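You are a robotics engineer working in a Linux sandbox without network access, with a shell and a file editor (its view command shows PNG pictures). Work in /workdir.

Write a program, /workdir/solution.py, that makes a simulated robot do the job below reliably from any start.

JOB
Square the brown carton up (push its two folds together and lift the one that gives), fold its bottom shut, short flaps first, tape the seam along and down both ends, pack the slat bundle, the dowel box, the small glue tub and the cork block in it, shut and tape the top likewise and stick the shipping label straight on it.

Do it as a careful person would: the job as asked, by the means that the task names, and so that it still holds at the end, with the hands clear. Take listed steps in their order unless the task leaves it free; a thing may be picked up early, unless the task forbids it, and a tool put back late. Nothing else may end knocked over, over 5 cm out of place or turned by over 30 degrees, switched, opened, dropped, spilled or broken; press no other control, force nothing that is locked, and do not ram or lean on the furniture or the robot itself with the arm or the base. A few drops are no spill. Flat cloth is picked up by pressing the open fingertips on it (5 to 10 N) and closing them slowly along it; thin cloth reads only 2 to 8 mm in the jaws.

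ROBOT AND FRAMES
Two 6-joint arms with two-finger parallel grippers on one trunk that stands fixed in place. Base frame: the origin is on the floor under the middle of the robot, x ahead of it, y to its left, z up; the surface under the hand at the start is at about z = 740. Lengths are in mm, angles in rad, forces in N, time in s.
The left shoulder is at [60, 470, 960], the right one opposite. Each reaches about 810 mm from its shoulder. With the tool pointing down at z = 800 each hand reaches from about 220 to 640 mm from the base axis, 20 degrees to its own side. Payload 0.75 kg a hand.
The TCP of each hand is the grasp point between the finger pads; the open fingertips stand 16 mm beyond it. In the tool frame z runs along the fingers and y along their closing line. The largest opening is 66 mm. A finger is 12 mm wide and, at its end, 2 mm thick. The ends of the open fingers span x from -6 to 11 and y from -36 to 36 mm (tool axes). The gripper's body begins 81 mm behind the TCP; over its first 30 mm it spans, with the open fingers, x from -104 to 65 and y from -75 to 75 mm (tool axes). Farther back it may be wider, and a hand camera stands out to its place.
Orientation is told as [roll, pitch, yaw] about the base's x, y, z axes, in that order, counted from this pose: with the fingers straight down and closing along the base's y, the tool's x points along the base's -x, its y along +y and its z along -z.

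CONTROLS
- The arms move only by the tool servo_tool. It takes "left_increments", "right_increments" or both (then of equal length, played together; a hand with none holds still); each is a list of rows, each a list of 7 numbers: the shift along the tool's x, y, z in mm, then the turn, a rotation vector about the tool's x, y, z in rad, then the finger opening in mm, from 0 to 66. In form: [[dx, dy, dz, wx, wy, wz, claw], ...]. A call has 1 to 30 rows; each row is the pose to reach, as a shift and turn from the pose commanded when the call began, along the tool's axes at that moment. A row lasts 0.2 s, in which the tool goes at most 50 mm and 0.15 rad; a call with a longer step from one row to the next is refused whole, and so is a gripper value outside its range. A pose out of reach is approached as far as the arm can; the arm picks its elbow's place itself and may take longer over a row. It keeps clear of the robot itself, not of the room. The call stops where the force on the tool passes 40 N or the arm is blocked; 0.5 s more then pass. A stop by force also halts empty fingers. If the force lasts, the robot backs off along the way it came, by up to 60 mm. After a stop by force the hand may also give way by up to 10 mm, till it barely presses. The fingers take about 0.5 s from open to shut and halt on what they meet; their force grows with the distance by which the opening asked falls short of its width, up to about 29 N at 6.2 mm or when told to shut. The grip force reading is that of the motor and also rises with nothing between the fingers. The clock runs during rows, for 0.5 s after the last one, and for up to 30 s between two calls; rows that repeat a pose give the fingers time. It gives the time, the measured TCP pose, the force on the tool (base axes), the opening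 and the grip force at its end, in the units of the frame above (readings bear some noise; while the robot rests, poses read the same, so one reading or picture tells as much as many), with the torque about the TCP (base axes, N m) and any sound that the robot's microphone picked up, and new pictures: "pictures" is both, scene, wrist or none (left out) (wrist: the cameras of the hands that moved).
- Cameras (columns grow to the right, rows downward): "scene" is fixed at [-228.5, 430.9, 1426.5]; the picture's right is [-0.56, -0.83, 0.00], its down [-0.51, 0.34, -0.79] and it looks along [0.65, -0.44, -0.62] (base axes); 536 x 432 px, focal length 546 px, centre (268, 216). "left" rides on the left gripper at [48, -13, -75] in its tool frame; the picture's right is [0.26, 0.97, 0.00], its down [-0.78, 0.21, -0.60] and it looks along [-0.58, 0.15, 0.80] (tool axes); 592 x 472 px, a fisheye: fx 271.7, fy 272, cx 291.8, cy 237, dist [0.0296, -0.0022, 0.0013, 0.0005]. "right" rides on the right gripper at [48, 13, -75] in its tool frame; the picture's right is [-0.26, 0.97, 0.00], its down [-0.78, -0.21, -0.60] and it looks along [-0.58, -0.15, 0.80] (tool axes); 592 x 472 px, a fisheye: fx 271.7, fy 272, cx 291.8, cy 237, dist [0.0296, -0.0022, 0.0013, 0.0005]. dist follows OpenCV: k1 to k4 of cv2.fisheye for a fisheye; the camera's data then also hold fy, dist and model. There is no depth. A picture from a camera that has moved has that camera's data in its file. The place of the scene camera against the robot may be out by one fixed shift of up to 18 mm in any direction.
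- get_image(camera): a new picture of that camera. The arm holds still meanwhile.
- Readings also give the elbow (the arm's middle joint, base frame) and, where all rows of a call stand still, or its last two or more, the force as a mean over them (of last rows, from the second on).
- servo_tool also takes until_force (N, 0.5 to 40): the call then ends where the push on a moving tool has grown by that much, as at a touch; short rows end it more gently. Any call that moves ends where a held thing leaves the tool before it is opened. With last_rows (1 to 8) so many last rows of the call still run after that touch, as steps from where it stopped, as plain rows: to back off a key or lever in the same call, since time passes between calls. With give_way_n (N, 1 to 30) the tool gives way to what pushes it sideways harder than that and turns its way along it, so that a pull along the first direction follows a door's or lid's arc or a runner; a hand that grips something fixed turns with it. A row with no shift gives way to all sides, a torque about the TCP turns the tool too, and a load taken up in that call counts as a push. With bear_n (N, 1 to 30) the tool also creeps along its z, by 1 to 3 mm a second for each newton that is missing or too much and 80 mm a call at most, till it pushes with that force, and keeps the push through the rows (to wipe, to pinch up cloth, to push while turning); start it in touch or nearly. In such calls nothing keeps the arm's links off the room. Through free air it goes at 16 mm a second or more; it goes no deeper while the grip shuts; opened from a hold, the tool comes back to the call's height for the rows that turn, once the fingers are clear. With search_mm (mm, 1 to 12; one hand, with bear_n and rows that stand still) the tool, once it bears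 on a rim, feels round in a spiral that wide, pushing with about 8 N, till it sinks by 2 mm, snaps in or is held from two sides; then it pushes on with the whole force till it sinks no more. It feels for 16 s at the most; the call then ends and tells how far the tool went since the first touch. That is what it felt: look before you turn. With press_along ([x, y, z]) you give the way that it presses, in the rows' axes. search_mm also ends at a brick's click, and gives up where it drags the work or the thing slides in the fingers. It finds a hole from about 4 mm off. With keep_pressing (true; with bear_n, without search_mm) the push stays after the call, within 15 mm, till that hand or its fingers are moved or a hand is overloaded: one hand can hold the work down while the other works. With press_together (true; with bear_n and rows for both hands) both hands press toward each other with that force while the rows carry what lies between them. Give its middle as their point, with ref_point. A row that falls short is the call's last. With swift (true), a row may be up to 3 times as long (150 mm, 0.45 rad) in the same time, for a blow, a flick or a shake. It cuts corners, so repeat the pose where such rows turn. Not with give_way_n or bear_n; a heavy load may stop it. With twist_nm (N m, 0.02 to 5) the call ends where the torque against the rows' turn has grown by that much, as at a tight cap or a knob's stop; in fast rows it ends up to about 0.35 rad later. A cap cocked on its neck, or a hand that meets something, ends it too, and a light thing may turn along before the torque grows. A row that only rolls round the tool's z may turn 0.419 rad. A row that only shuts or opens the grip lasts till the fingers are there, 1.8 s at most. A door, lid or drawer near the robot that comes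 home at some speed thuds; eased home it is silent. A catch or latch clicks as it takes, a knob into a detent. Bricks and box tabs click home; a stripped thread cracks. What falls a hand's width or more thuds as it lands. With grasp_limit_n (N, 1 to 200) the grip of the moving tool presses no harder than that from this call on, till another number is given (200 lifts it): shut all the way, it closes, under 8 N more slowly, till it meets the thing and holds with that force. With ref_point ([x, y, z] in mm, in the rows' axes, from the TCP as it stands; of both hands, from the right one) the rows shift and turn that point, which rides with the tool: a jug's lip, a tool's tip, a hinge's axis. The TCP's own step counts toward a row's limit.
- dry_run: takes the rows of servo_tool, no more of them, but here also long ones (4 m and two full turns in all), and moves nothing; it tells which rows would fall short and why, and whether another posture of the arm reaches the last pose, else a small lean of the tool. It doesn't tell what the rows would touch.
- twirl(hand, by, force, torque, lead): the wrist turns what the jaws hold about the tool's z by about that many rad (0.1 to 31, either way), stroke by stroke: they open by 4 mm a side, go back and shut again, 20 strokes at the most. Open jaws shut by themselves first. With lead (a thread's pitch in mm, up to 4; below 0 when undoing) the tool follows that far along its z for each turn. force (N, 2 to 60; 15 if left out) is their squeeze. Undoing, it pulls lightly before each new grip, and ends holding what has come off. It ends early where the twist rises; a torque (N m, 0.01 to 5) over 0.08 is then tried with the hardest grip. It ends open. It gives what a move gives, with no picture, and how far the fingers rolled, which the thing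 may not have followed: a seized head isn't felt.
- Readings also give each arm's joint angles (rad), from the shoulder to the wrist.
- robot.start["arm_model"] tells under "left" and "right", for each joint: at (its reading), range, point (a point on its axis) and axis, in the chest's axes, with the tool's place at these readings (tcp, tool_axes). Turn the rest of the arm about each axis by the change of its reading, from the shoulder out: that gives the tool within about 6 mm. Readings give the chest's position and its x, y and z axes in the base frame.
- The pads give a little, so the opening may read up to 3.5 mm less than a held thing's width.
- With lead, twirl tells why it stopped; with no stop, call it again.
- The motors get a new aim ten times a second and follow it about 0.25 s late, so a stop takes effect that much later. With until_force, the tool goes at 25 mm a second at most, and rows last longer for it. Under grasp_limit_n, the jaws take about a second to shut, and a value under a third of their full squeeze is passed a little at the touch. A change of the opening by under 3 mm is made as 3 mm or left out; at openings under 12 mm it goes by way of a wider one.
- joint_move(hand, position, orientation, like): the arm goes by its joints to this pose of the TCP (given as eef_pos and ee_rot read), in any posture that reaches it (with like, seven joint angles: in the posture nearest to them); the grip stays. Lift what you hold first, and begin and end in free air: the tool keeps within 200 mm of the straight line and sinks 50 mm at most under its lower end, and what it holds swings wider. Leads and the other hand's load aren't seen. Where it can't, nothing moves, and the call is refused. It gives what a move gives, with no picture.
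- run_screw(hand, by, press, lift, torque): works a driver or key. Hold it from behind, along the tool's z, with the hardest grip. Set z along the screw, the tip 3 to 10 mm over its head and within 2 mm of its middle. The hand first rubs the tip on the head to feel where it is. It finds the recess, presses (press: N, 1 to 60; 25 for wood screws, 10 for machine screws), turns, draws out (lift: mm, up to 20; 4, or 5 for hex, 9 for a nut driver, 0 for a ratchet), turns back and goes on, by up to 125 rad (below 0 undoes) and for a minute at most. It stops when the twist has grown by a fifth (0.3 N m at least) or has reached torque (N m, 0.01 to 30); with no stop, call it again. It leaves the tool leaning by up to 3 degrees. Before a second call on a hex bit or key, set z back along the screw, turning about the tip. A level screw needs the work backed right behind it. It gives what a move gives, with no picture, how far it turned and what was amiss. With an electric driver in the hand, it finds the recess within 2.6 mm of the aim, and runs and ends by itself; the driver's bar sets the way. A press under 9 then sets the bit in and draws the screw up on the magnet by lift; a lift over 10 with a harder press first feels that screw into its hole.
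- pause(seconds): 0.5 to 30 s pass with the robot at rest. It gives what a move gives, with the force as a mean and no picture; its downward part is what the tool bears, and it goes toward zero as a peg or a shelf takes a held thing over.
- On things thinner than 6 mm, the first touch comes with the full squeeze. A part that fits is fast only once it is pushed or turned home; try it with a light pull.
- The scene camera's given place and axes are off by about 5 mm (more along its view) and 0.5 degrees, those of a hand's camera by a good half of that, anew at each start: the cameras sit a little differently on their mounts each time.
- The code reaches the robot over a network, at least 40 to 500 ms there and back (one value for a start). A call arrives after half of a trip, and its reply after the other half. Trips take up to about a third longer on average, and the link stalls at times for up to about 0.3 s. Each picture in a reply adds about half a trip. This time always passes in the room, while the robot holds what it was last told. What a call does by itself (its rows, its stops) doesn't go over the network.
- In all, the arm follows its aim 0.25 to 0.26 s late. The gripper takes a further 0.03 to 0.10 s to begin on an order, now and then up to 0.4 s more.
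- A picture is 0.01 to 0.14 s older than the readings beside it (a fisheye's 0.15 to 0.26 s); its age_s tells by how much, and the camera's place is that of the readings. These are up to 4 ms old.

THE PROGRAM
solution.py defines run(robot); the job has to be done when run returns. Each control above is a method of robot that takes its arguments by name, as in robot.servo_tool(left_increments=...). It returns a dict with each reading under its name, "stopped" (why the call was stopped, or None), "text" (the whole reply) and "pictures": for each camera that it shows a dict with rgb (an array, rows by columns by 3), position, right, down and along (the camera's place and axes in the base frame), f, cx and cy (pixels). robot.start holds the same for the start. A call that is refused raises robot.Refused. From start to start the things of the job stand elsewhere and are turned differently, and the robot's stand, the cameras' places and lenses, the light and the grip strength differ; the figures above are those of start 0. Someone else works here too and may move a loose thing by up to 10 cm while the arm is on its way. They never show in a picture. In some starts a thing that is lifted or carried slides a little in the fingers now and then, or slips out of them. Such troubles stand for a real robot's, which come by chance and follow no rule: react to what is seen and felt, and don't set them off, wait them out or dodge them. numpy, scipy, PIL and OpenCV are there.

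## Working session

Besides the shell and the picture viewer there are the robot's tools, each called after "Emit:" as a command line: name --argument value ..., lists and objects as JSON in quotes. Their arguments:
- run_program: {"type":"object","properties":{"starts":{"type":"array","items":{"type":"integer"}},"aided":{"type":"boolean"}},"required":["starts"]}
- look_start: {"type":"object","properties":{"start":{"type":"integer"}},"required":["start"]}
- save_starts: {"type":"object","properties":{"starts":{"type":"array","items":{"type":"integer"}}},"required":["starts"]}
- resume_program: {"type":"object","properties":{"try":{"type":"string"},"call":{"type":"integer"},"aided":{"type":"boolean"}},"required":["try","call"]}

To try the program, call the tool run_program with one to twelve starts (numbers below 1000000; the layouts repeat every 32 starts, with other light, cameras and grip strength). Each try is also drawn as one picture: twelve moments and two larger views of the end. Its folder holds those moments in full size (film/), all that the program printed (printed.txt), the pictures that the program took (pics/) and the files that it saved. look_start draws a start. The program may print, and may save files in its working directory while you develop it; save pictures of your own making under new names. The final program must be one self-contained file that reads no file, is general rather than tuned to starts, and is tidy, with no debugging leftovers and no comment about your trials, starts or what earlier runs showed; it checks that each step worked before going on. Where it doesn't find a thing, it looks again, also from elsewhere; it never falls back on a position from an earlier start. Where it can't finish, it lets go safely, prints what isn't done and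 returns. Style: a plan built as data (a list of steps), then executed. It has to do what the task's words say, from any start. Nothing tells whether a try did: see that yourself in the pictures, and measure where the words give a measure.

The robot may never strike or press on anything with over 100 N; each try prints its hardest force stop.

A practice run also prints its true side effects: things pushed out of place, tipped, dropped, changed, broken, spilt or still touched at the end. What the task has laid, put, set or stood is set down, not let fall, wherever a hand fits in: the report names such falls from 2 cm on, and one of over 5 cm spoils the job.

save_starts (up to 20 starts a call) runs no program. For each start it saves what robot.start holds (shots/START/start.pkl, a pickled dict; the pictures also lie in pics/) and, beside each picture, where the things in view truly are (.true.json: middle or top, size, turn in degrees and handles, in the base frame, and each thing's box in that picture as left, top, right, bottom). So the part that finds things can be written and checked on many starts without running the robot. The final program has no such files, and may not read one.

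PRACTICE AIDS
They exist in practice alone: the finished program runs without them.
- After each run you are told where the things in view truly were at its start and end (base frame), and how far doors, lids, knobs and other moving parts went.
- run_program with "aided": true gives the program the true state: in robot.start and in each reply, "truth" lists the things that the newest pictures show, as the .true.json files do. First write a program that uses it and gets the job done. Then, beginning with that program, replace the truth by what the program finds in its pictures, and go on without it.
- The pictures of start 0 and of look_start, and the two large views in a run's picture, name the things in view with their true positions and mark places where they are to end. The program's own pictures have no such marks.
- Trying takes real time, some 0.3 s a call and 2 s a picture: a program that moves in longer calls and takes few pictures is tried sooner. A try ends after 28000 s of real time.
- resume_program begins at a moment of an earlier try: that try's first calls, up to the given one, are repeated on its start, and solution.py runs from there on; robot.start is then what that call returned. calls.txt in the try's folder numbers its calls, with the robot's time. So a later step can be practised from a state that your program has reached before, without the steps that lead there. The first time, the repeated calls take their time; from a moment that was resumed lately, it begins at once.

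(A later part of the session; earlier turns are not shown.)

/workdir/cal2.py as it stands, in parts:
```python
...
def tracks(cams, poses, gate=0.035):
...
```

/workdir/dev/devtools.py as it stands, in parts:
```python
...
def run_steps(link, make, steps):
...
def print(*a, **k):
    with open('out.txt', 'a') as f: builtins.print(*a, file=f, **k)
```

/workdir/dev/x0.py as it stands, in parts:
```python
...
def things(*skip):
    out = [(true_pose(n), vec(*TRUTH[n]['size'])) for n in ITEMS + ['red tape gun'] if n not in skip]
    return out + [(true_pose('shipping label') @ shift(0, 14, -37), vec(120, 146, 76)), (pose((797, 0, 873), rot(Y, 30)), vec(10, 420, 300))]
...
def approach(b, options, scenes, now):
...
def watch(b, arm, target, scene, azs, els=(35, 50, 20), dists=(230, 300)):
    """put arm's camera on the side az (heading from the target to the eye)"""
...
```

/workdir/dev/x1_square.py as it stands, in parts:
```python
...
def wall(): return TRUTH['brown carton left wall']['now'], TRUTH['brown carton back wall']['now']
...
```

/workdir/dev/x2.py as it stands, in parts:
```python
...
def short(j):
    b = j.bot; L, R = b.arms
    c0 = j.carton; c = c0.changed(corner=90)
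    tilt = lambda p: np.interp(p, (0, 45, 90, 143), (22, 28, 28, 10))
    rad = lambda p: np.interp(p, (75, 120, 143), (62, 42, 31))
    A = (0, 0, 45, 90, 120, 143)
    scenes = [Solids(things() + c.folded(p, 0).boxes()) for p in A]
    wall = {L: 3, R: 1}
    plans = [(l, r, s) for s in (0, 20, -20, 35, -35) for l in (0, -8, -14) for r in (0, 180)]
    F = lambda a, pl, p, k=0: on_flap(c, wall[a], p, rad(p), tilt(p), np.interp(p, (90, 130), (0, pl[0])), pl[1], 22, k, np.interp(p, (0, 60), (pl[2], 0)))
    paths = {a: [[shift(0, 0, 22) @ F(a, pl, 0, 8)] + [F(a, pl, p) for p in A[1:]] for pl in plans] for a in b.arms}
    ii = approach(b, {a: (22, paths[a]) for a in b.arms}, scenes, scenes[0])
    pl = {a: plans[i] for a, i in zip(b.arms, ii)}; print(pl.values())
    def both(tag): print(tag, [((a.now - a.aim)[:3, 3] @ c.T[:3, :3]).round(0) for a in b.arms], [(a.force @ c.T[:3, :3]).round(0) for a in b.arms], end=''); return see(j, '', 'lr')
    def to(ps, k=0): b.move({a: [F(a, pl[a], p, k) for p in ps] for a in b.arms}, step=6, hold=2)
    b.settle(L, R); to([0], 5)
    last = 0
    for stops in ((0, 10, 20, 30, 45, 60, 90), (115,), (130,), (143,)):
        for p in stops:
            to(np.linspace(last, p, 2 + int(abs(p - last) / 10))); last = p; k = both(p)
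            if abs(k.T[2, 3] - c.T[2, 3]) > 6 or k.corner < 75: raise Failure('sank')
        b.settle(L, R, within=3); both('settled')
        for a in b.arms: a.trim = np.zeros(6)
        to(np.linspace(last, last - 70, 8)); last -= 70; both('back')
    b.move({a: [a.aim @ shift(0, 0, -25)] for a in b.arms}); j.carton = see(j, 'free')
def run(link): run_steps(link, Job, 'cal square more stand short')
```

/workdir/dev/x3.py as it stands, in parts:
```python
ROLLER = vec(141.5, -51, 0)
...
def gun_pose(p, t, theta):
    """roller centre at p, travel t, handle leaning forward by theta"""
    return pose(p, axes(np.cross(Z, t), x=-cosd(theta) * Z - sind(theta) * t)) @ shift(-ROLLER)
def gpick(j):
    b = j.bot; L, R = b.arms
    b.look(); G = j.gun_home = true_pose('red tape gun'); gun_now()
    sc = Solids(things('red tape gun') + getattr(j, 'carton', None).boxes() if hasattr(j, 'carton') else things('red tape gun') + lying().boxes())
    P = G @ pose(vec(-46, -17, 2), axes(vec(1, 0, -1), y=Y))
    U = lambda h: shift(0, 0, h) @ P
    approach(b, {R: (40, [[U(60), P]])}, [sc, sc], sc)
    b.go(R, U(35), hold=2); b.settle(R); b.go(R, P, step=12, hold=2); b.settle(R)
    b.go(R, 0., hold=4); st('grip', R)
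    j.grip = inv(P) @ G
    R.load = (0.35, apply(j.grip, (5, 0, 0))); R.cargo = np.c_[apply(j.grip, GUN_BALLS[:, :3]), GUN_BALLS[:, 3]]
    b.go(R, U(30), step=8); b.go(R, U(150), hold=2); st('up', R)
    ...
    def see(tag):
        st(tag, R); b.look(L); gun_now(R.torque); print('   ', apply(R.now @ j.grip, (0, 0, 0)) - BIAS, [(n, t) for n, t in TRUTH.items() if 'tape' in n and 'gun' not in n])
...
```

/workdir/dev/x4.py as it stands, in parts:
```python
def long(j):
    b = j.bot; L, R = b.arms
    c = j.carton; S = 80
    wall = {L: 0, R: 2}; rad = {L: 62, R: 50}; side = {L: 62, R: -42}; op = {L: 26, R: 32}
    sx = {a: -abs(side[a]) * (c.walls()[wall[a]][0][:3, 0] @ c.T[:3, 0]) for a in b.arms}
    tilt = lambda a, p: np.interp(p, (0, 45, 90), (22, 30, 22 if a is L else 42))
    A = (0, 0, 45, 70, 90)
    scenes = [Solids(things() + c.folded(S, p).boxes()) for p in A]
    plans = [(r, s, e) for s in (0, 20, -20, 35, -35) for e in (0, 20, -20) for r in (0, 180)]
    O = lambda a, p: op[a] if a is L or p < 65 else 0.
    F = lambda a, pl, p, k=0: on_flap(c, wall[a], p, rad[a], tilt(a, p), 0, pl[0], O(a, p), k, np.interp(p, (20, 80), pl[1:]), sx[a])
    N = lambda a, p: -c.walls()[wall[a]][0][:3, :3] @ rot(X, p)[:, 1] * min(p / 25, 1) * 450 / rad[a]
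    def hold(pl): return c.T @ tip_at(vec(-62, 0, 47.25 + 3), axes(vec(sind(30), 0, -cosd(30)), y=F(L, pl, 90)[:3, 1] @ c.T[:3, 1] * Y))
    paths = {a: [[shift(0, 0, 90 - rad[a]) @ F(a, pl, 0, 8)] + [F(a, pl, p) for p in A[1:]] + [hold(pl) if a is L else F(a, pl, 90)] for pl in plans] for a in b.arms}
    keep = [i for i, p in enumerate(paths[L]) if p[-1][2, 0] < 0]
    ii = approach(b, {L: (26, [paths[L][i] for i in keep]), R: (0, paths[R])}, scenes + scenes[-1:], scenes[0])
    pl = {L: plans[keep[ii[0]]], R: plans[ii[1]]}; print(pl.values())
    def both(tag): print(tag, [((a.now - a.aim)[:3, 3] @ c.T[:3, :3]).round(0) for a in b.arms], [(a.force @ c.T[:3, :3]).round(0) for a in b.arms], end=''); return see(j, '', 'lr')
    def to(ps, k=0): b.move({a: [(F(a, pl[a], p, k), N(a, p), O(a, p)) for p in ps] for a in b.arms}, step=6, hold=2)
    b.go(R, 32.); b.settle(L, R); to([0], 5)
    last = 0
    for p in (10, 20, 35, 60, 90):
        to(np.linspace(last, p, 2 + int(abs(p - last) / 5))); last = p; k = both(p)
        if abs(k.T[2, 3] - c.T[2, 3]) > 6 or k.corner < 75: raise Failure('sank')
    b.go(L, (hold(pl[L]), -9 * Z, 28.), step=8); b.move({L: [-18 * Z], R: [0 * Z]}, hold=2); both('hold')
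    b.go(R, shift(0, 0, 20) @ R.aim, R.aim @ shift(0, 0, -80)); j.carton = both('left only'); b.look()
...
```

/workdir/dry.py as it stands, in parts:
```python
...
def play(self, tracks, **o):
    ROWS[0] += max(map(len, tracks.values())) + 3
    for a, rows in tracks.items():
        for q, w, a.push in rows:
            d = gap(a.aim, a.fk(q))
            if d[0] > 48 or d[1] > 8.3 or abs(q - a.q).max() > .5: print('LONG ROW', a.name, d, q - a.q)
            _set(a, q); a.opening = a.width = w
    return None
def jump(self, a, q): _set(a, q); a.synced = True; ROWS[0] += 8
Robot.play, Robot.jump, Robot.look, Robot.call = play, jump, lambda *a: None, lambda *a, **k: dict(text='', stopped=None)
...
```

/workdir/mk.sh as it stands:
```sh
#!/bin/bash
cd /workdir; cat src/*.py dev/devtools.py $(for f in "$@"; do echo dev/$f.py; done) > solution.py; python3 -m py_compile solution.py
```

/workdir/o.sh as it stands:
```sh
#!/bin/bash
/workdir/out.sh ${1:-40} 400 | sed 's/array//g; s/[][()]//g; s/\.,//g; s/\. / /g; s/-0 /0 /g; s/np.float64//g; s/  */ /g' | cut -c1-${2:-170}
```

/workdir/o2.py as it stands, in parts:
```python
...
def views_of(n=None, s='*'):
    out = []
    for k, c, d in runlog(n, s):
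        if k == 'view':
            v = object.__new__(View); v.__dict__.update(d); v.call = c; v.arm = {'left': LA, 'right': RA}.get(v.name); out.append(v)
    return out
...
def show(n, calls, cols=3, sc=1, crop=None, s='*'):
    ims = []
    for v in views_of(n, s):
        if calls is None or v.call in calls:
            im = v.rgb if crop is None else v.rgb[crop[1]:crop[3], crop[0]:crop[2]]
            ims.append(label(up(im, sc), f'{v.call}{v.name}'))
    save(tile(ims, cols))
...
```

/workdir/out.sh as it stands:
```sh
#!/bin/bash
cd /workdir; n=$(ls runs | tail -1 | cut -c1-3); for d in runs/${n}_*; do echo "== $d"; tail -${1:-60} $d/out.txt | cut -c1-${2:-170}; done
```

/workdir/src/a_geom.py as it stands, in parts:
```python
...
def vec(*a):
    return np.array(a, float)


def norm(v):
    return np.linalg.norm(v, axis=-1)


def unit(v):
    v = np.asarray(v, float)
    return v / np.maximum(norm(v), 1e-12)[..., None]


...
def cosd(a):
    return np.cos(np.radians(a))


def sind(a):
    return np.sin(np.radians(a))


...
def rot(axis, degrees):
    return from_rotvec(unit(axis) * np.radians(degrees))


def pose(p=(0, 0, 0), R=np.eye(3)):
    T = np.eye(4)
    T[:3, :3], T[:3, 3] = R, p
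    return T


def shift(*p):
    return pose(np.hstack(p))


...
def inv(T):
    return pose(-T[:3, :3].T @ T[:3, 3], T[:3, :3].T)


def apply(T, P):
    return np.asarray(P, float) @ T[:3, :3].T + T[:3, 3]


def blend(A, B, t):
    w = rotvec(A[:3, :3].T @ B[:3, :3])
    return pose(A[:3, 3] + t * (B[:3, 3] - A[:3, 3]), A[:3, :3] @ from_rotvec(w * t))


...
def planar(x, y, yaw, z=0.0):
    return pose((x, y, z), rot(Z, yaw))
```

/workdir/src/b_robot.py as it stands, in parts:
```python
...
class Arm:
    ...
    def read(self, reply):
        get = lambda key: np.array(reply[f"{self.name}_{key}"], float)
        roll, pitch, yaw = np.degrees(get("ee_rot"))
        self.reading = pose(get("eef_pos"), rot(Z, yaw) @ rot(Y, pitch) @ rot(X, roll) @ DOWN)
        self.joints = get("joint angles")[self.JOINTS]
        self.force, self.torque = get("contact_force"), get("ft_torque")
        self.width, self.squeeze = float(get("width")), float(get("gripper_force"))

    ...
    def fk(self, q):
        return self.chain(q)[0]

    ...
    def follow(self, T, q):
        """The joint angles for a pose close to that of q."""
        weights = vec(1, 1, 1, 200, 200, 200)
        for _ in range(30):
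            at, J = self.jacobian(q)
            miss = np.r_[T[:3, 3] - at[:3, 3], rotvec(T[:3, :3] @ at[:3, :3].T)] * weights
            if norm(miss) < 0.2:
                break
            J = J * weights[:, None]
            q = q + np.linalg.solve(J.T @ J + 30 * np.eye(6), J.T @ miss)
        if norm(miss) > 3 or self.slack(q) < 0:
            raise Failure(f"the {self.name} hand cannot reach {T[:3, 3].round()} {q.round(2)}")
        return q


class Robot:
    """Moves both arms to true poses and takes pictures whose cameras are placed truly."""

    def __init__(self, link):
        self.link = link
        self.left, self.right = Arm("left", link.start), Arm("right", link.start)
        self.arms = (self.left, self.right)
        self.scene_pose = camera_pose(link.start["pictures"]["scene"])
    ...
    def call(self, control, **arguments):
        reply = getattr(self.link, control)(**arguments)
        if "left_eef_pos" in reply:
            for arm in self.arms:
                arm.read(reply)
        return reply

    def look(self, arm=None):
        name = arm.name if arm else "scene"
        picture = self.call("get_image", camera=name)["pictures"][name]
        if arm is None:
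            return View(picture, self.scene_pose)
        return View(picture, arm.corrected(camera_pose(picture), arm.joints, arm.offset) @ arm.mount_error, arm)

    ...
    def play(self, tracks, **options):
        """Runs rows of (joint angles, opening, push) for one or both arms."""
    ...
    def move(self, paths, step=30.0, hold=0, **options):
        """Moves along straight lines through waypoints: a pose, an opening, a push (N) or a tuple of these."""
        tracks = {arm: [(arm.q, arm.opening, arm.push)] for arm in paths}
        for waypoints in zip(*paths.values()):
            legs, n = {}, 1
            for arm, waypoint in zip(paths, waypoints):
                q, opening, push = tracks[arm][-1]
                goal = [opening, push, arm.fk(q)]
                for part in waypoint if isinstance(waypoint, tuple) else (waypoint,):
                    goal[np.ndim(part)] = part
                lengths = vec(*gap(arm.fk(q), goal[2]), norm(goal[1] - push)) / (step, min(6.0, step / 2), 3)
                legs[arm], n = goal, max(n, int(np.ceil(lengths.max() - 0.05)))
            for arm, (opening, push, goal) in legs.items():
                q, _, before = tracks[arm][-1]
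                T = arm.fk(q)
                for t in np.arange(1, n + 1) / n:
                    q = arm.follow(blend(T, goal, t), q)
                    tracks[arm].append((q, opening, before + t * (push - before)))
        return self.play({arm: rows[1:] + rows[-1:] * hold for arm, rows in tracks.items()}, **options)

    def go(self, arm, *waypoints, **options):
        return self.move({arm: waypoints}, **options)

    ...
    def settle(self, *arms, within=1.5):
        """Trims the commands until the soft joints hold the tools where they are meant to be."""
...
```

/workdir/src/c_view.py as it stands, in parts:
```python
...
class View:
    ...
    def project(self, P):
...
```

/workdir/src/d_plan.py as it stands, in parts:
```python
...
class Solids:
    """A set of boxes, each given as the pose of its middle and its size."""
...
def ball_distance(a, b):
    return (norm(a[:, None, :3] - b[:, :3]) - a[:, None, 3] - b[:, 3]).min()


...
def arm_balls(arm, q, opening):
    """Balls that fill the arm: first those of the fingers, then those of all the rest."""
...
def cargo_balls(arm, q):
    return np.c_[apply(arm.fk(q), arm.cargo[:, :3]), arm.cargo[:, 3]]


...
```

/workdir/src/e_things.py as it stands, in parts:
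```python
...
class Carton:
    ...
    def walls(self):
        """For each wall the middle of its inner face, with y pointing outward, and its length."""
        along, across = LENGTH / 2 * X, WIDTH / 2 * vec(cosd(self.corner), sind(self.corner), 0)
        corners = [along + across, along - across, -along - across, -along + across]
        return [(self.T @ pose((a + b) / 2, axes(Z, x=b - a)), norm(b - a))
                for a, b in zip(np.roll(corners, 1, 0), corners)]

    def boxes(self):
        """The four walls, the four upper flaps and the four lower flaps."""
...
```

Emit:
resume_program --try "045_start15" --call 167 --aided true

```text
start 15: the program ran to its end; ended at 253 s after 19 calls; force stops 0; side effects: pk carton back bottom is still touched; pk carton front bottom is still touched; picture: runs/046_start15/film.png
truly, at the start (base frame, mm): brown carton middle [433.0, 75.0, 742.0], turned -90.0 degrees; slat bundle middle [451.0, 364.0, 755.0], turned -178.0 degrees; brown carton inside top [393.0, 75.0, 818.0], turned -90.0 degrees; dowel box middle [431.0, 476.0, 757.0], turned 71.0 degrees; small glue tub middle [609.0, 54.0, 757.0], turned 3.0 degrees; cork block middle [610.0, 206.0, 754.0], turned 98.0 degrees; shipping label middle [493.0, -445.0, 815.0], turned -90.0 degrees; brown carton back bottom flap middle [349.0, -75.0, 751.0], turned to 0.0 degrees (shut 90.0, open 0.0); brown carton back wall middle [433.0, -75.0, 751.0], turned to 178.0 degrees (shut 90.0, open 0.0); brown carton left wall middle [433.0, 110.0, 748.0], turned to 2.0 degrees (shut 90.0, open 0.0); brown carton left top flap middle [513.0, 110.0, 748.0], turned to 0.0 degrees (shut 90.0, open 0.0); brown carton left bottom flap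 middle [353.0, 110.0, 748.0], turned to 0.0 degrees (shut 90.0, open 0.0); brown carton front bottom flap middle [349.0, 75.0, 742.0], turned to 0.0 degrees (shut 90.0, open 0.0); brown carton back top flap middle [517.0, -75.0, 751.0], turned to 0.0 degrees (shut 90.0, open 0.0); brown carton front top flap middle [517.0, 75.0, 742.0], turned to 0.0 degrees (shut 90.0, open 0.0); red tape gun middle [462.0, -291.0, 769.0], turned 10.0 degrees
truly, at the end (base frame, mm): brown carton middle [379.0, -87.0, 862.0], turned -45.0 degrees; slat bundle middle [451.0, 364.0, 755.0], turned -178.0 degrees; brown carton inside top [433.0, -33.0, 901.0], turned -45.0 degrees; dowel box middle [431.0, 476.0, 757.0], turned 71.0 degrees; small glue tub middle [609.0, 54.0, 757.0], turned 3.0 degrees; cork block middle [610.0, 206.0, 754.0], turned 98.0 degrees; shipping label middle [493.0, -445.0, 815.0], turned -90.0 degrees; brown carton front bottom flap middle [382.0, -84.0, 945.0], turned to 6.6 degrees (shut 90.0, open 0.0); brown carton back bottom flap middle [487.0, 17.0, 945.0], turned to 5.3 degrees (shut 90.0, open 0.0); brown carton left bottom flap middle [381.0, 17.0, 908.0], turned to 82.2 degrees (shut 90.0, open 0.0); brown carton back wall middle [490.0, 19.0, 861.0], turned to 91.5 degrees (shut 90.0, open 0.0); brown carton left wall middle [355.0, 45.0, 861.0], turned to 88.5 degrees (shut 90.0, open 0.0); brown carton right bottom flap middle [488.0, -86.0, 912.0], turned to 76.5 degrees (shut 90.0, open 0.0); brown carton front top flap middle [379.0, -88.0, 778.0], turned to -0.6 degrees (shut 90.0, open 0.0); brown carton back top flap middle [488.0, 18.0, 778.0], turned to 3.5 degrees (shut 90.0, open 0.0); brown carton right wall middle [514.0,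 -113.0, 861.0], turned to 88.5 degrees (shut 90.0, open 0.0)
truly, parts that move: brown carton back bottom flap turns from 90 (shut) to 0 (open) degrees: 0 at the start, -2.7 to 11.4 on the way, 5.3 at the end; brown carton back wall turns from 90 (shut) to 0 (open) degrees: 178 at the start, 90.1 to 178 on the way, 91.5 at the end; brown carton left wall turns from 90 (shut) to 0 (open) degrees: 2 at the start, 2 to 89.9 on the way, 88.5 at the end; brown carton left top flap turns from 90 (shut) to 0 (open) degrees: 0 at the start, 0 to 0 on the way, 0 at the end; brown carton left bottom flap turns from 90 (shut) to 0 (open) degrees: 0 at the start, 0 to 146.1 on the way, 82.2 at the end; brown carton front bottom flap turns from 90 (shut) to 0 (open) degrees: 0 at the start, -3.1 to 13.1 on the way, 6.6 at the end; brown carton back top flap turns from 90 (shut) to 0 (open) degrees: 0 at the start, 0 to 3.5 on the way, 3.5 at the end; brown carton front top flap turns from 90 (shut) to 0 (open) degrees: 0 at the start, -4.6 to 0.4 on the way, -0.6 at the end
```

```bash
cd /workdir && ./o.sh
```

```text
== runs/046_start15
restored 045_start15/ck_228.1_452.pkl short 0.2
 pick 6.4 {'left': 7, 0.72, 0.49, 1.1 , 0.43, 1.26, -0.22, 'right': 3, 1.02, 0.15, 1.57, -0.1 , 1.05, 1.84}
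dict_values0, -20, 20, 180, 0, 20
10 -2 4 0 2 -1 0 -11 3 -2 1 -11 1 C #179 411 -55 863 yaw -46.4 z 0 0 1 corner 88.9 7 76 8 82 1 0 0 0.
20 -2 12 1 4 -2 1 -14 8 1 2 -13 6 C #182 414 -54 863 yaw -47.2 z 0 0 1 corner 89.9 11 76 12 82 2 0 0 0.
35 1 35 6 5 -5 7 -17 16 5 2 -15 17 C #185 420 -50 863 yaw -47.5 z 0 0 1 corner 89.7 11 76 13 82 2 0 -5 0.
 ! 186 stopped in row 8 left hand: the arm was blocked hand on something outside; the commanded pose is now the measured one 'stopped in row 8 left hand: the arm was bloc
FAILURE long stopped in row 8 left hand: the arm was blocked hand on something outside; the commanded pose is now the measured one
```

```bash
cd /workdir
cp dev/x4.py dev/x4_long.py; python3 - <<'EOF'
s=open('/workdir/dev/x2.py').read()
i=s.index("    last = 0\n"); k=s.index("    b.move({a: [a.aim @ shift(0, 0, -25)]")
s=s[:i]+'''    N = lambda a, p: -c.walls()[wall[a]][0][:3, :3] @ rot(X, p)[:, 1] * min(p / 25, 1) * 300 / rad(p)
    def fold(p0, p1, f0=1, f1=1):
        n = 2 + int(abs(p1 - p0) / 6)
        b.move({a: [(F(a, pl[a], p), N(a, p) * f) for p, f in zip(np.linspace(p0, p1, n), np.linspace(f0, f1, n))] for a in b.arms}, step=6, hold=2)
    fold(0, 90); both(90); fold(90, 128); both(128); fold(128, 60, 1, 0); both('back')
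    for t in (30, 120):
        fold(60, 128, 0, 1); both(128)
        for _ in range(t // 30): b.call('pause', seconds=30)
        both(t); fold(128, 60, 1, 0); both('back')
    for _ in range(6): fold(60, 128, 0, 1); fold(128, 60, 1, 0)
    both('cycled')
    for p in (148, 158):
        fold(60, p, 0, 1); both(p); fold(p, 60, 1, 0); both('back')
'''+s[k:]
s=s.replace("(0, 45, 90, 143), (22, 28, 28, 10)","(0, 45, 90, 143, 158), (22, 28, 28, 10, 0)")
open('/workdir/dev/x2.py','w').write(s)
EOF
./mk.sh x0 x2; python3 dry.py 42 stand | sed 's/\[array[^]]*\]), array[^]]*\])\]//g' | cut -c1-200 | grep -v '  C '
```

```text
  pick 4.9 {'left': (0, array([ 1.07,  0.3 ,  1.39, -0.12,  1.08,  1.89])), 'right': (7, array([ 0.49,  0.49,  1.13,  0.48,  1.33, -0.44]))}
dict_values([(0, 0, 0), (0, 180, 20)])
90  128  back  128  30  back  128  120  back  cycled  148  back  158  back  ok short 105.0
```

Emit:
resume_program --try "042_start15" --call 96 --aided true

```text
start 15: the program ran to its end; ended at 415 s after 67 calls; force stops 0; side effects: none; picture: runs/047_start15/film.png
truly, at the start (base frame, mm): brown carton middle [433.0, 75.0, 742.0], turned -90.0 degrees; slat bundle middle [451.0, 364.0, 755.0], turned -178.0 degrees; brown carton inside top [393.0, 75.0, 818.0], turned -90.0 degrees; dowel box middle [431.0, 476.0, 757.0], turned 71.0 degrees; small glue tub middle [609.0, 54.0, 757.0], turned 3.0 degrees; cork block middle [610.0, 206.0, 754.0], turned 98.0 degrees; shipping label middle [493.0, -445.0, 815.0], turned -90.0 degrees; brown carton back bottom flap middle [349.0, -75.0, 751.0], turned to 0.0 degrees (shut 90.0, open 0.0); brown carton back wall middle [433.0, -75.0, 751.0], turned to 178.0 degrees (shut 90.0,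 open 0.0); brown carton left wall middle [433.0, 110.0, 748.0], turned to 2.0 degrees (shut 90.0, open 0.0); brown carton left top flap middle [513.0, 110.0, 748.0], turned to 0.0 degrees (shut 90.0, open 0.0); brown carton left bottom flap middle [353.0, 110.0, 748.0], turned to 0.0 degrees (shut 90.0, open 0.0); brown carton front bottom flap middle [349.0, 75.0, 742.0], turned to 0.0 degrees (shut 90.0, open 0.0); brown carton back top flap middle [517.0, -75.0, 751.0], turned to 0.0 degrees (shut 90.0, open 0.0); brown carton front top flap middle [517.0, 75.0, 742.0], turned to 0.0 degrees (shut 90.0, open 0.0); red tape gun middle [462.0, -291.0, 769.0], turned 10.0 degrees
truly, at the end (base frame, mm): brown carton middle [352.0, -104.0, 861.0], turned -46.0 degrees; slat bundle middle [451.0, 364.0, 755.0], turned -178.0 degrees; brown carton inside top [407.0, -50.0, 901.0], turned -46.0 degrees; dowel box middle [431.0, 476.0, 757.0], turned 71.0 degrees; small glue tub middle [609.0, 54.0, 757.0], turned 3.0 degrees; cork block middle [610.0, 206.0, 754.0], turned 98.0 degrees; shipping label middle [493.0, -445.0, 815.0], turned -90.0 degrees; brown carton left bottom flap middle [356.0, -1.0, 903.0], turned to 90.8 degrees (shut 90.0, open 0.0); brown carton right bottom flap middle [462.0, -104.0, 902.0], turned to 91.4 degrees (shut 90.0, open 0.0); brown carton back bottom flap middle [467.0, 0.0, 945.0], turned to -1.4 degrees (shut 90.0, open 0.0); brown carton front bottom flap middle [351.0, -105.0, 945.0], turned to -1.4 degrees (shut 90.0, open 0.0); brown carton left wall middle [331.0, 28.0, 861.0], turned to 87.6 degrees (shut 90.0, open 0.0); brown carton right wall middle [487.0, -132.0, 861.0], turned to 87.6 degrees (shut 90.0, open 0.0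); brown carton back wall middle [466.0, -1.0, 861.0], turned to 92.4 degrees (shut 90.0, open 0.0); brown carton left top flap middle [331.0, 28.0, 782.0], turned to 0.0 degrees (shut 90.0, open 0.0); brown carton right top flap middle [487.0, -132.0, 782.0], turned to -0.0 degrees (shut 90.0, open 0.0)
truly, parts that move: brown carton back bottom flap turns from 90 (shut) to 0 (open) degrees: 0 at the start, -1.5 to 0 on the way, -1.4 at the end; brown carton back wall turns from 90 (shut) to 0 (open) degrees: 178 at the start, 92.4 to 178 on the way, 92.4 at the end; brown carton left wall turns from 90 (shut) to 0 (open) degrees: 2 at the start, 2 to 87.6 on the way, 87.6 at the end; brown carton left top flap turns from 90 (shut) to 0 (open) degrees: 0 at the start, 0 to 0 on the way, 0 at the end; brown carton left bottom flap turns from 90 (shut) to 0 (open) degrees: 0 at the start, 0 to 155.5 on the way, 90.8 at the end; brown carton front bottom flap turns from 90 (shut) to 0 (open) degrees: 0 at the start, -1.5 to 0.3 on the way, -1.4 at the end; brown carton back top flap turns from 90 (shut) to 0 (open) degrees: 0 at the start, 0 to 0.4 on the way, 0.4 at the end; brown carton front top flap turns from 90 (shut) to 0 (open) degrees: 0 at the start, 0 to 0.4 on the way, 0.4 at the end
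```

```bash
cd /workdir && ./o.sh
```

```text
== runs/047_start15
restored 042_start15/ck_152.7_376.pkl stand 0.2
 pick 4.9 {'left': 0, 1.07, 0.3 , 1.39, -0.12, 1.08, 1.89, 'right': 7, 0.49, 0.49, 1.13, 0.48, 1.33, -0.44}
dict_values0, 0, 0, 0, 180, 20
90 1 -2 5 -4 2 2 6 -1 6 -1 5 7 C #106 410 -57 863 yaw -46.8 z 0 0 1 corner 87.4 -2 88 -2 84 0 0 0 0.
128 0 -1 2 2 -1 -3 -4 2 2 -3 1 1 C #109 410 -57 863 yaw -46.8 z 0 0 1 corner 87.4 -2 128 -2 126 0 0 0 0.
back 0 0 1 0 3 2 10 -2 -1 -3 -14 -2 C #112 411 -57 863 yaw -46.7 z 0 0 1 corner 87.4 -2 68 -2 67 0 0 0 0.
128 0 0 -1 4 2 -3 -5 2 2 -2 7 2 C #115 410 -57 863 yaw -46.8 z 0 0 1 corner 87.4 -2 130 -2 131 0 0 0 0.
30 0 0 -1 5 1 -1 0 0 4 -3 3 1 C #118 410 -57 863 yaw -46.7 z 0 0 1 corner 87.4 -2 129 -2 131 0 0 0 0.
back 1 0 1 0 2 2 9 -2 0 -3 -10 -2 C #121 410 -56 863 yaw -46.8 z 0 0 1 corner 87.4 -2 78 -2 79 0 0 0 0.
128 0 -1 -1 4 0 -3 -5 2 1 -1 12 1 C #124 410 -57 863 yaw -46.6 z 0 0 1 corner 87.4 -2 131 -2 131 0 0 0 0.
120 0 -1 -1 6 -1 2 1 1 3 -4 -1 1 C #130 410 -57 863 yaw -46.6 z 0 0 1 corner 87.4 -1 126 -1 132 0 0 0 0.
back 0 1 1 1 2 0 9 -2 0 -2 -13 -3 C #133 411 -57 863 yaw -46.6 z 0 0 1 corner 87.4 -1 79 -1 80 0 0 0 0.
cycled 1 -2 2 0 2 -1 11 -2 1 -3 -13 -4 C #147 410 -57 863 yaw -46.5 z 0 0 1 corner 87.4 -1 80 -1 80 0 0 0 0.
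148 0 -1 0 5 1 -2 -4 2 -1 -4 14 2 C #150 410 -57 863 yaw -45.9 z 0 0 1 corner 87.0 -1 150 -1 149 0 0 0 0.
back -1 -1 2 0 3 2 11 -2 0 -4 -11 -2 C #153 410 -58 863 yaw -46.3 z 0 0 1 corner 87.4 -1 90 -1 86 0 0 0 0.
158 1 -2 2 3 1 -2 -2 1 -1 -6 15 1 C #156 409 -57 863 yaw -45.9 z 0 0 1 corner 87.5 -1 156 -1 156 0 0 0 0.
back 0 -1 -1 0 0 -3 7 -1 -2 -2 -9 -3 C #159 409 -57 863 yaw -45.6 z 0 0 1 corner 87.6 -1 91 -1 91 0 0 0 0.
 C free #163 409 -57 863 yaw -45.6 z 0 0 1 corner 87.6 -1 91 -1 91 0 0 0 0.
CK short call 163 t=415
```

```bash
cd /workdir
./mk.sh x0 x2 x4; python3 dry.py 47 short | sed 's/\[array[^]]*\]), array[^]]*\])\]//g' | cut -c1-200 | grep -v '  C '
```

```text
  pick 6.5 {'left': (7, array([ 0.72,  0.49,  1.1 ,  0.43,  1.26, -0.21])), 'right': (3, array([ 1.02,  0.14,  1.58, -0.1 ,  1.05,  1.85]))}
dict_values([(0, -20, 20), (180, 0, 20)])
10  20  35  60  90  hold  left only  ok long 31.0
```

Emit:
resume_program --try "047_start15" --call 163 --aided true

```text
start 15: the program ran to its end; ended at 451 s after 33 calls; force stops 0; side effects: pk carton back bottom is still touched; pk carton front bottom is still touched; picture: runs/048_start15/film.png
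truly, at the start (base frame, mm): brown carton middle [433.0, 75.0, 742.0], turned -90.0 degrees; slat bundle middle [451.0, 364.0, 755.0], turned -178.0 degrees; brown carton inside top [393.0, 75.0, 818.0], turned -90.0 degrees; dowel box middle [431.0, 476.0, 757.0], turned 71.0 degrees; small glue tub middle [609.0, 54.0, 757.0], turned 3.0 degrees; cork block middle [610.0, 206.0, 754.0], turned 98.0 degrees; shipping label middle [493.0, -445.0, 815.0], turned -90.0 degrees; brown carton back bottom flap middle [349.0, -75.0, 751.0], turned to 0.0 degrees (shut 90.0, open 0.0); brown carton back wall middle [433.0, -75.0, 751.0], turned to 178.0 degrees (shut 90.0, open 0.0); brown carton left wall middle [433.0, 110.0, 748.0], turned to 2.0 degrees (shut 90.0, open 0.0); brown carton left top flap middle [513.0, 110.0, 748.0], turned to 0.0 degrees (shut 90.0, open 0.0); brown carton left bottom flap middle [353.0, 110.0, 748.0], turned to 0.0 degrees (shut 90.0, open 0.0); brown carton front bottom flap middle [349.0, 75.0, 742.0], turned to 0.0 degrees (shut 90.0, open 0.0); brown carton back top flap middle [517.0, -75.0, 751.0], turned to 0.0 degrees (shut 90.0, open 0.0); brown carton front top flap middle [517.0, 75.0, 742.0], turned to 0.0 degrees (shut 90.0, open 0.0); red tape gun middle [462.0, -291.0, 769.0], turned 10.0 degrees
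truly, at the end (base frame, mm): brown carton middle [356.0, -102.0, 862.0], turned -45.0 degrees; slat bundle middle [451.0, 364.0, 755.0], turned -178.0 degrees; brown carton inside top [410.0, -47.0, 901.0], turned -45.0 degrees; dowel box middle [431.0, 476.0, 757.0], turned 71.0 degrees; small glue tub middle [609.0, 54.0, 757.0], turned 3.0 degrees; cork block middle [610.0, 206.0, 754.0], turned 98.0 degrees; shipping label middle [493.0, -445.0, 815.0], turned -90.0 degrees; brown carton left bottom flap middle [359.0, 2.0, 903.0], turned to 90.8 degrees (shut 90.0, open 0.0); brown carton back bottom flap middle [442.0, -24.0, 907.0], turned to 90.3 degrees (shut 90.0, open 0.0); brown carton front bottom flap middle [383.0, -74.0, 907.0], turned to 90.3 degrees (shut 90.0, open 0.0); brown carton left wall middle [333.0, 30.0, 861.0], turned to 87.6 degrees (shut 90.0, open 0.0); brown carton back wall middle [468.0, 3.0, 862.0], turned to 92.4 degrees (shut 90.0, open 0.0); brown carton right bottom flap middle [466.0, -100.0, 903.0], turned to 91.4 degrees (shut 90.0, open 0.0); brown carton left top flap middle [333.0, 30.0, 781.0], turned to 0.0 degrees (shut 90.0, open 0.0); brown carton back top flap middle [468.0, 3.0, 778.0], turned to 0.6 degrees (shut 90.0, open 0.0); brown carton front top flap middle [358.0, -100.0, 778.0], turned to 4.3 degrees (shut 90.0, open 0.0)
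truly, parts that move: brown carton back bottom flap turns from 90 (shut) to 0 (open) degrees: 0 at the start, -1.5 to 90.3 on the way, 90.3 at the end; brown carton back wall turns from 90 (shut) to 0 (open) degrees: 178 at the start, 92.4 to 178 on the way, 92.4 at the end; brown carton left wall turns from 90 (shut) to 0 (open) degrees: 2 at the start, 2 to 87.6 on the way, 87.6 at the end; brown carton left top flap turns from 90 (shut) to 0 (open) degrees: 0 at the start, 0 to 0 on the way, 0 at the end; brown carton left bottom flap turns from 90 (shut) to 0 (open) degrees: 0 at the start, 0 to 155.5 on the way, 90.8 at the end; brown carton front bottom flap turns from 90 (shut) to 0 (open) degrees: 0 at the start, -1.5 to 90.3 on the way, 90.3 at the end; brown carton back top flap turns from 90 (shut) to 0 (open) degrees: 0 at the start, -1.5 to 1.7 on the way, 0.6 at the end; brown carton front top flap turns from 90 (shut) to 0 (open) degrees: 0 at the start, 0 to 6.4 on the way, 4.3 at the end
```

```bash
cd /workdir && ./o.sh
```

```text
== runs/048_start15
restored 047_start15/ck_414.7_458.pkl short 0.2
 pick 6.5 {'left': 7, 0.72, 0.49, 1.1 , 0.43, 1.26, -0.21, 'right': 3, 1.02, 0.14, 1.58, -0.1 , 1.05, 1.85}
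dict_values0, -20, 20, 180, 0, 20
10 2 4 0 1 0 -1 -11 3 -2 1 -11 -1 C #176 412 -57 863 yaw -45.5 z 0 0 1 corner 87.4 8 91 7 91 0 0 1 0.
20 2 8 1 1 0 0 -12 6 -2 2 -10 2 C #179 413 -55 864 yaw -45.7 z 0 0 1 corner 87.4 18 91 14 91 0 0 0 0.
35 1 7 0 2 1 2 -14 6 -3 0 -2 7 C #182 415 -53 863 yaw -44.8 z 0 0 1 corner 87.4 35 91 29 91 2 0 0 0.
60 0 6 -1 2 2 2 1 5 4 -2 3 7 C #185 414 -55 863 yaw -44.9 z 0 0 1 corner 87.5 60 91 56 91 0 0 2 0.
90 0 3 0 0 2 3 14 0 5 -2 4 8 C #188 411 -56 863 yaw -44.5 z 0 0 1 corner 87.5 90 91 86 91 -2 0 6 0.
hold 4 12 2 -1 -1 -1 9 1 10 -1 -4 4 C #192 414 -53 863 yaw -44.7 z 0 0 1 corner 87.6 90 91 90 91 -2 0 3 0.
left only 3 10 2 0 0 -2 8 2 11 -1 7 -1 C #195 412 -54 863 yaw -44.7 z 0 0 1 corner 87.6 90 91 90 91 1 0 4 0.
CK long call 196 t=451
```

```bash
cd /workdir
rm -f v/a.png; python3 -c "
from o2 import *
show(48,[194,195,196],3,0.8)
"
```

```text
(no output)
```

View /workdir/v/a.png

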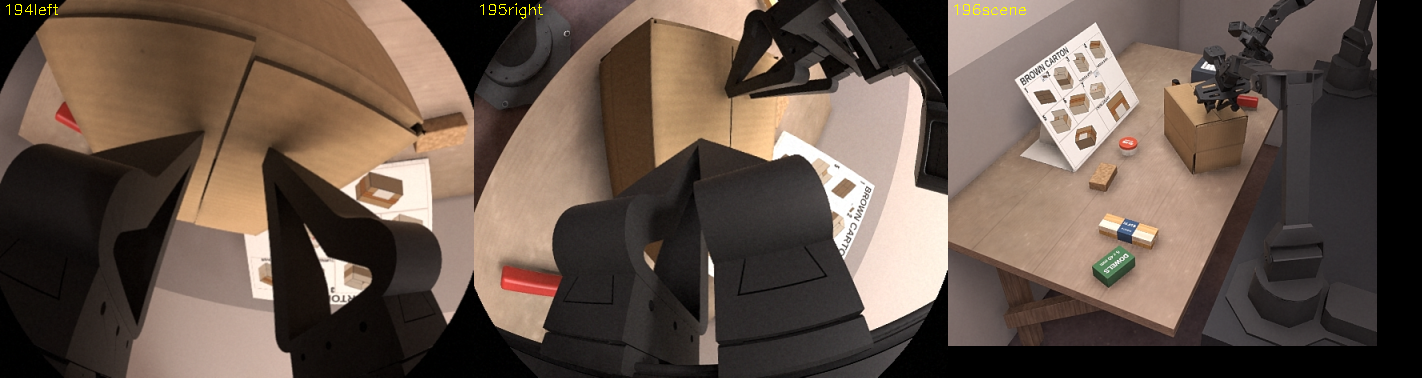

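```bash
cd /workdir && ls v; rm -f v/a.png; python3 -c "
from o2 import *
G=planar(462,-296,10,795)
best=[]
for n in (8,27,28,29,45,47):
  for v in views_of(n,15):
    if v.name=='scene': continue
    p=apply(G,(110,-30,0)); d=p-v.eye; uv=v.project(p)
    if 100<uv[0]<500 and 20<uv[1]<200: best.append((norm(d)/max(-unit(d)[2],.01)**2,n,v.call,uv.round()))
best.sort(key=lambda b:b[0]); print(best[:6])
"
```

```text
a.png
all0.png
all1.png
ba15.pkl
ba24.pkl
cal15.pkl
cal24.pkl
m15.pkl
m24.pkl
[(np.float64(483.2221375862662), 8, 14, array([168.,  44.])), (np.float64(726.6513161676627), 8, 6, array([104., 161.])), (np.float64(957.2889778591348), 8, 10, array([352., 132.])), (np.float64(1139.307390438681), 8, 20, array([220., 102.])), (np.float64(1265.6647180613727), 28, 47, array([180., 108.])), (np.float64(1266.4559694263858), 28, 51, array([180., 108.]))]
```

```bash
cd /workdir && python3 - <<'EOF'
s=open('dev/x3.py').read()
s=s[:s.index("TT = ")]
s=s.replace("    P = G @ pose(vec(-46","""    if not R.synced: b.jump(R, R.q)
    watch(b, R, apply(G, (115, -35, 20)), sc, (200, 180, 220), els=(88, 80), dists=(125, 150)); b.settle(R); b.look(R)
    watch(b, R, apply(G, (125, -35, 0)), sc, (-80, -100, -60), els=(45,), dists=(135, 160)); b.settle(R); b.look(R)
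    P = G @ pose(vec(-46""")
s+='''
def H(j, x, z, th):
    c = j.carton
    return gun_pose(apply(c.T, (x, 0, z)), -c.T[:3, 0], th) @ inv(j.grip)
def tapes(): return [(n, t) for n, t in TRUTH.items() if 'tape' in n and 'gun' not in n]
def tape1(j):
    b = j.bot; L, R = b.arms; c = j.carton; u = c.T[:3, 0]
    sc = Solids(things('red tape gun') + c.boxes())
    path = [H(j, 150, -8, 5), H(j, 125, -8, 5), H(j, 125, 59, 5), H(j, 0, 59, 20), H(j, -125, 59, 45), H(j, -125, -8, 45)]
    approach(b, {R: (0, [path])}, [sc] * len(path), sc); b.settle(R)
    def show(tag): print(tag, ((R.now - R.aim)[:3, 3] @ c.T[:3, :3]).round(0), apply(inv(c.T) @ R.now @ j.grip, ROLLER).round(), (R.force @ c.T[:3, :3]).round(), tapes(), end=''); see(j, '', 'slr')
    b.go(R, H(j, 126, -8, 5), -8 * u, step=6, hold=3); show('press')
    b.go(R, H(j, 126, 35, 5), step=5, hold=2); show('up')
    b.go(R, *[(H(j, 112 + 13 * cosd(a), 45 + 13 * sind(a), 5 + a / 9), -4 * (u * cosd(a) + Z * sind(a))) for a in (0, 30, 60, 90)], (H(j, 100, 59, 15), -8 * Z), H(j, 70, 59, 15), step=5, hold=2); show('top')
    b.go(R, H(j, 40, 59, 5), step=5, hold=2); show('top2')
def run(link): run_steps(link, Job, 'cal square more stand short long gpick tape1')
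'''
open('dev/x3.py','w').write(s)
EOF
./mk.sh x0 x3; python3 dry.py 48 long | cut -c1-250 | grep -v '  C '
```

```text
  pick 19.9 {'right': (2, array([ 0.44,  0.85,  1.02, -0.28,  1.27, -1.39]))}
  pick 19.9 {'right': (1, array([ 0.09,  0.95,  0.92,  0.53,  1.36, -1.8 ]))}
  pick 15.3 {'right': (0, array([ 0.51,  0.2 ,  2.47,  0.71, -0.37, -0.43]))}
LONG ROW right (np.float64(30.002281542193675), np.float64(0.0013557710444751902)) [-0.   -0.09 -0.04  0.5  -0.01 -0.51]
ok gpick 23.2
  pick -inf None
    right [[[0.2, 0.6, 2.7], [-2.9, -0.6, -0.4]], [[0.2, 0.6, 2.8], [-3.0, -0.6, -0.3]], [[0.1, 0.8, 2.8], [-3.0, -0.8, -0.3]], [[-0.6, 0.9, -2.8], [2.6, -0.9, 0.4]], [[-1.0, 1.5, -2.8], [2.1, -1.5, 0.4]], [[-1.1, 1.4, -2.6], [2.1, -1.4, 0.6]]]
FAILURE tape1 no way
```

```bash
cd /workdir && sed -i 's/, -8, 5)/, -8, 22)/g; s/125, 59, 5)/125, 59, 22)/; s/126, 35, 5)/126, 35, 22)/; s/5 + a \/ 9)/22)/; s/59, 15)/59, 22)/g; s/H(j, 40, 59, 5)/H(j, 55, 59, 12)/' dev/x3.py; python3 - <<'EOF'
s=open('/workdir/src/b_robot.py').read()
old=s[s.index("            for arm, (opening, push, goal) in legs.items():"):s.index("        return self.play({arm: rows[1:]")]
new='''            while True:
                steps = np.arange(1, n + 1) / n
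                qs = {arm: arm.line(tracks[arm][-1][0], goal[2], steps) for arm, goal in legs.items()}
                if n > 100 or max(abs(np.diff(q, axis=0)).max() for q in qs.values()) < 0.2:
                    break
                n *= 2
            for arm, (opening, push, _) in legs.items():
                before = tracks[arm][-1][2]
                tracks[arm] += [(q, opening, before + t * (push - before)) for q, t in zip(qs[arm][1:], steps)]
'''
s=s.replace(old,new)
s=s.replace('''        return q


class Robot''','''        return q

    def line(self, q, T, steps):
        qs, start = [q], self.fk(q)
        for t in steps:
            qs.append(self.follow(blend(start, T, t), qs[-1]))
        return qs


class Robot''')
open('/workdir/src/b_robot.py','w').write(s)
s=open('/workdir/dry.py').read()
s=s.replace("    return None\n","""    L, R = self.arms; m = ball_distance(*[np.r_[arm_balls(a, a.q, a.opening), cargo_balls(a, a.q)] for a in self.arms])
    if m < 8: print('HANDS CLOSE', round(m))
""")
open('/workdir/dry.py','w').write(s)
EOF
./mk.sh x0 x3; python3 dry.py 48 long | cut -c1-150 | grep -v '  C '
```

```text
  pick 19.9 {'right': (2, array([ 0.44,  0.85,  1.02, -0.28,  1.27, -1.39]))}
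  pick 19.9 {'right': (1, array([ 0.09,  0.95,  0.92,  0.53,  1.36, -1.8 ]))}
  pick 15.3 {'right': (0, array([ 0.51,  0.2 ,  2.47,  0.71, -0.37, -0.43]))}
ok gpick 25.6
  pick 20.0 {'right': (0, array([ 0.75,  0.17,  1.64,  2.67, -0.55,  0.11]))}
press [ 0. -0. -0.] [126.  -0.  -8.] [-1.  7. -1.] []up [ 0.  0. -0.] [126.  -0.  35.] [-1.  7. -1.] []top [ 0.  0. -0.] [70. -0. 59.] [-1.  7. -1.] [
```

Emit:
resume_program --try "048_start15" --call 196 --aided true

```text
start 15: the program ran to its end; ended at 476 s after 19 calls; force stops 1, the hardest at 42 N; side effects: pk carton back bottom is still touched; pk carton front bottom is still touched; pk gun is still touched; picture: runs/049_start15/film.png
truly, at the start (base frame, mm): brown carton middle [433.0, 75.0, 742.0], turned -90.0 degrees; slat bundle middle [451.0, 364.0, 755.0], turned -178.0 degrees; brown carton inside top [393.0, 75.0, 818.0], turned -90.0 degrees; dowel box middle [431.0, 476.0, 757.0], turned 71.0 degrees; small glue tub middle [609.0, 54.0, 757.0], turned 3.0 degrees; cork block middle [610.0, 206.0, 754.0], turned 98.0 degrees; shipping label middle [493.0, -445.0, 815.0], turned -90.0 degrees; brown carton back bottom flap middle [349.0, -75.0, 751.0], turned to 0.0 degrees (shut 90.0, open 0.0); brown carton back wall middle [433.0, -75.0, 751.0], turned to 178.0 degrees (shut 90.0, open 0.0); brown carton left wall middle [433.0, 110.0, 748.0], turned to 2.0 degrees (shut 90.0, open 0.0); brown carton left top flap middle [513.0, 110.0, 748.0], turned to 0.0 degrees (shut 90.0, open 0.0); brown carton left bottom flap middle [353.0, 110.0, 748.0], turned to 0.0 degrees (shut 90.0, open 0.0); brown carton front bottom flap middle [349.0, 75.0, 742.0], turned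 to 0.0 degrees (shut 90.0, open 0.0); brown carton back top flap middle [517.0, -75.0, 751.0], turned to 0.0 degrees (shut 90.0, open 0.0); brown carton front top flap middle [517.0, 75.0, 742.0], turned to 0.0 degrees (shut 90.0, open 0.0); red tape gun middle [462.0, -291.0, 769.0], turned 10.0 degrees
truly, at the end (base frame, mm): brown carton middle [355.0, -102.0, 861.0], turned -45.0 degrees; slat bundle middle [451.0, 364.0, 755.0], turned -178.0 degrees; brown carton inside top [409.0, -47.0, 901.0], turned -45.0 degrees; dowel box middle [431.0, 476.0, 757.0], turned 71.0 degrees; small glue tub middle [609.0, 54.0, 757.0], turned 3.0 degrees; cork block middle [610.0, 206.0, 754.0], turned 98.0 degrees; shipping label middle [493.0, -445.0, 815.0], turned -90.0 degrees; brown carton left bottom flap middle [358.0, 2.0, 903.0], turned to 90.8 degrees (shut 90.0, open 0.0); red tape gun middle [465.0, -303.0, 769.0], turned 6.0 degrees; brown carton back bottom flap middle [441.0, -24.0, 908.0], turned to 88.5 degrees (shut 90.0, open 0.0); brown carton front bottom flap middle [382.0, -75.0, 908.0], turned to 89.0 degrees (shut 90.0, open 0.0); brown carton left wall middle [332.0, 30.0, 861.0], turned to 87.6 degrees (shut 90.0, open 0.0); brown carton back wall middle [468.0, 3.0, 861.0], turned to 92.4 degrees (shut 90.0, open 0.0); brown carton right bottom flap middle [465.0, -100.0, 902.0], turned to 91.3 degrees (shut 90.0, open 0.0); brown carton left top flap middle [332.0, 30.0, 781.0], turned to 0.0 degrees (shut 90.0, open 0.0); label feeder middle [519.0, -445.0, 777.0], turned -90.0 degrees
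truly, parts that move: brown carton back bottom flap turns from 90 (shut) to 0 (open) degrees: 0 at the start, -1.4 to 90.3 on the way, 88.5 at the end; brown carton back wall turns from 90 (shut) to 0 (open) degrees: 178 at the start, 92.4 to 178 on the way, 92.4 at the end; brown carton left wall turns from 90 (shut) to 0 (open) degrees: 2 at the start, 2 to 87.6 on the way, 87.6 at the end; brown carton left top flap turns from 90 (shut) to 0 (open) degrees: 0 at the start, 0 to 0 on the way, 0 at the end; brown carton left bottom flap turns from 90 (shut) to 0 (open) degrees: 0 at the start, 0 to 90.8 on the way, 90.8 at the end; brown carton front bottom flap turns from 90 (shut) to 0 (open) degrees: 0 at the start, -1.4 to 90.3 on the way, 89 at the end; brown carton back top flap turns from 90 (shut) to 0 (open) degrees: 0 at the start, 0 to 0.6 on the way, 0.2 at the end; brown carton front top flap turns from 90 (shut) to 0 (open) degrees: 0 at the start, 0 to 6.4 on the way, 4.4 at the end
```

```bash
cd /workdir && ./o.sh 30 300
```

```text
== runs/049_start15
restored 048_start15/ck_451.2_334.pkl long 0.2
 gun False 462.0, -291.0, 769.0 10.0 0 373.0, -324.0, 769.0 740.0, 798.0
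 pick 19.9 {'right': 2, 0.44, 0.85, 1.02, -0.28, 1.27, -1.39}
 pick 19.9 {'right': 1, 0.09, 0.95, 0.92, 0.53, 1.36, -1.8 }
 pick 15.3 {'right': 0, 0.51, 0.2 , 2.47, 0.71, -0.37, -0.43}
 ! 215 stopped in row 2 right hand: the force on the tool passed its limit at 42 N the readings are from after the stop; the commanded pose is now the measured one 'stopped in row 2 right hand: the force on the tool passed its limit at 42 N the readings are from after the stop; the commanded pose is
FAILURE gpick stopped in row 2 right hand: the force on the tool passed its limit at 42 N the readings are from after the stop; the commanded pose is now the measured one
```

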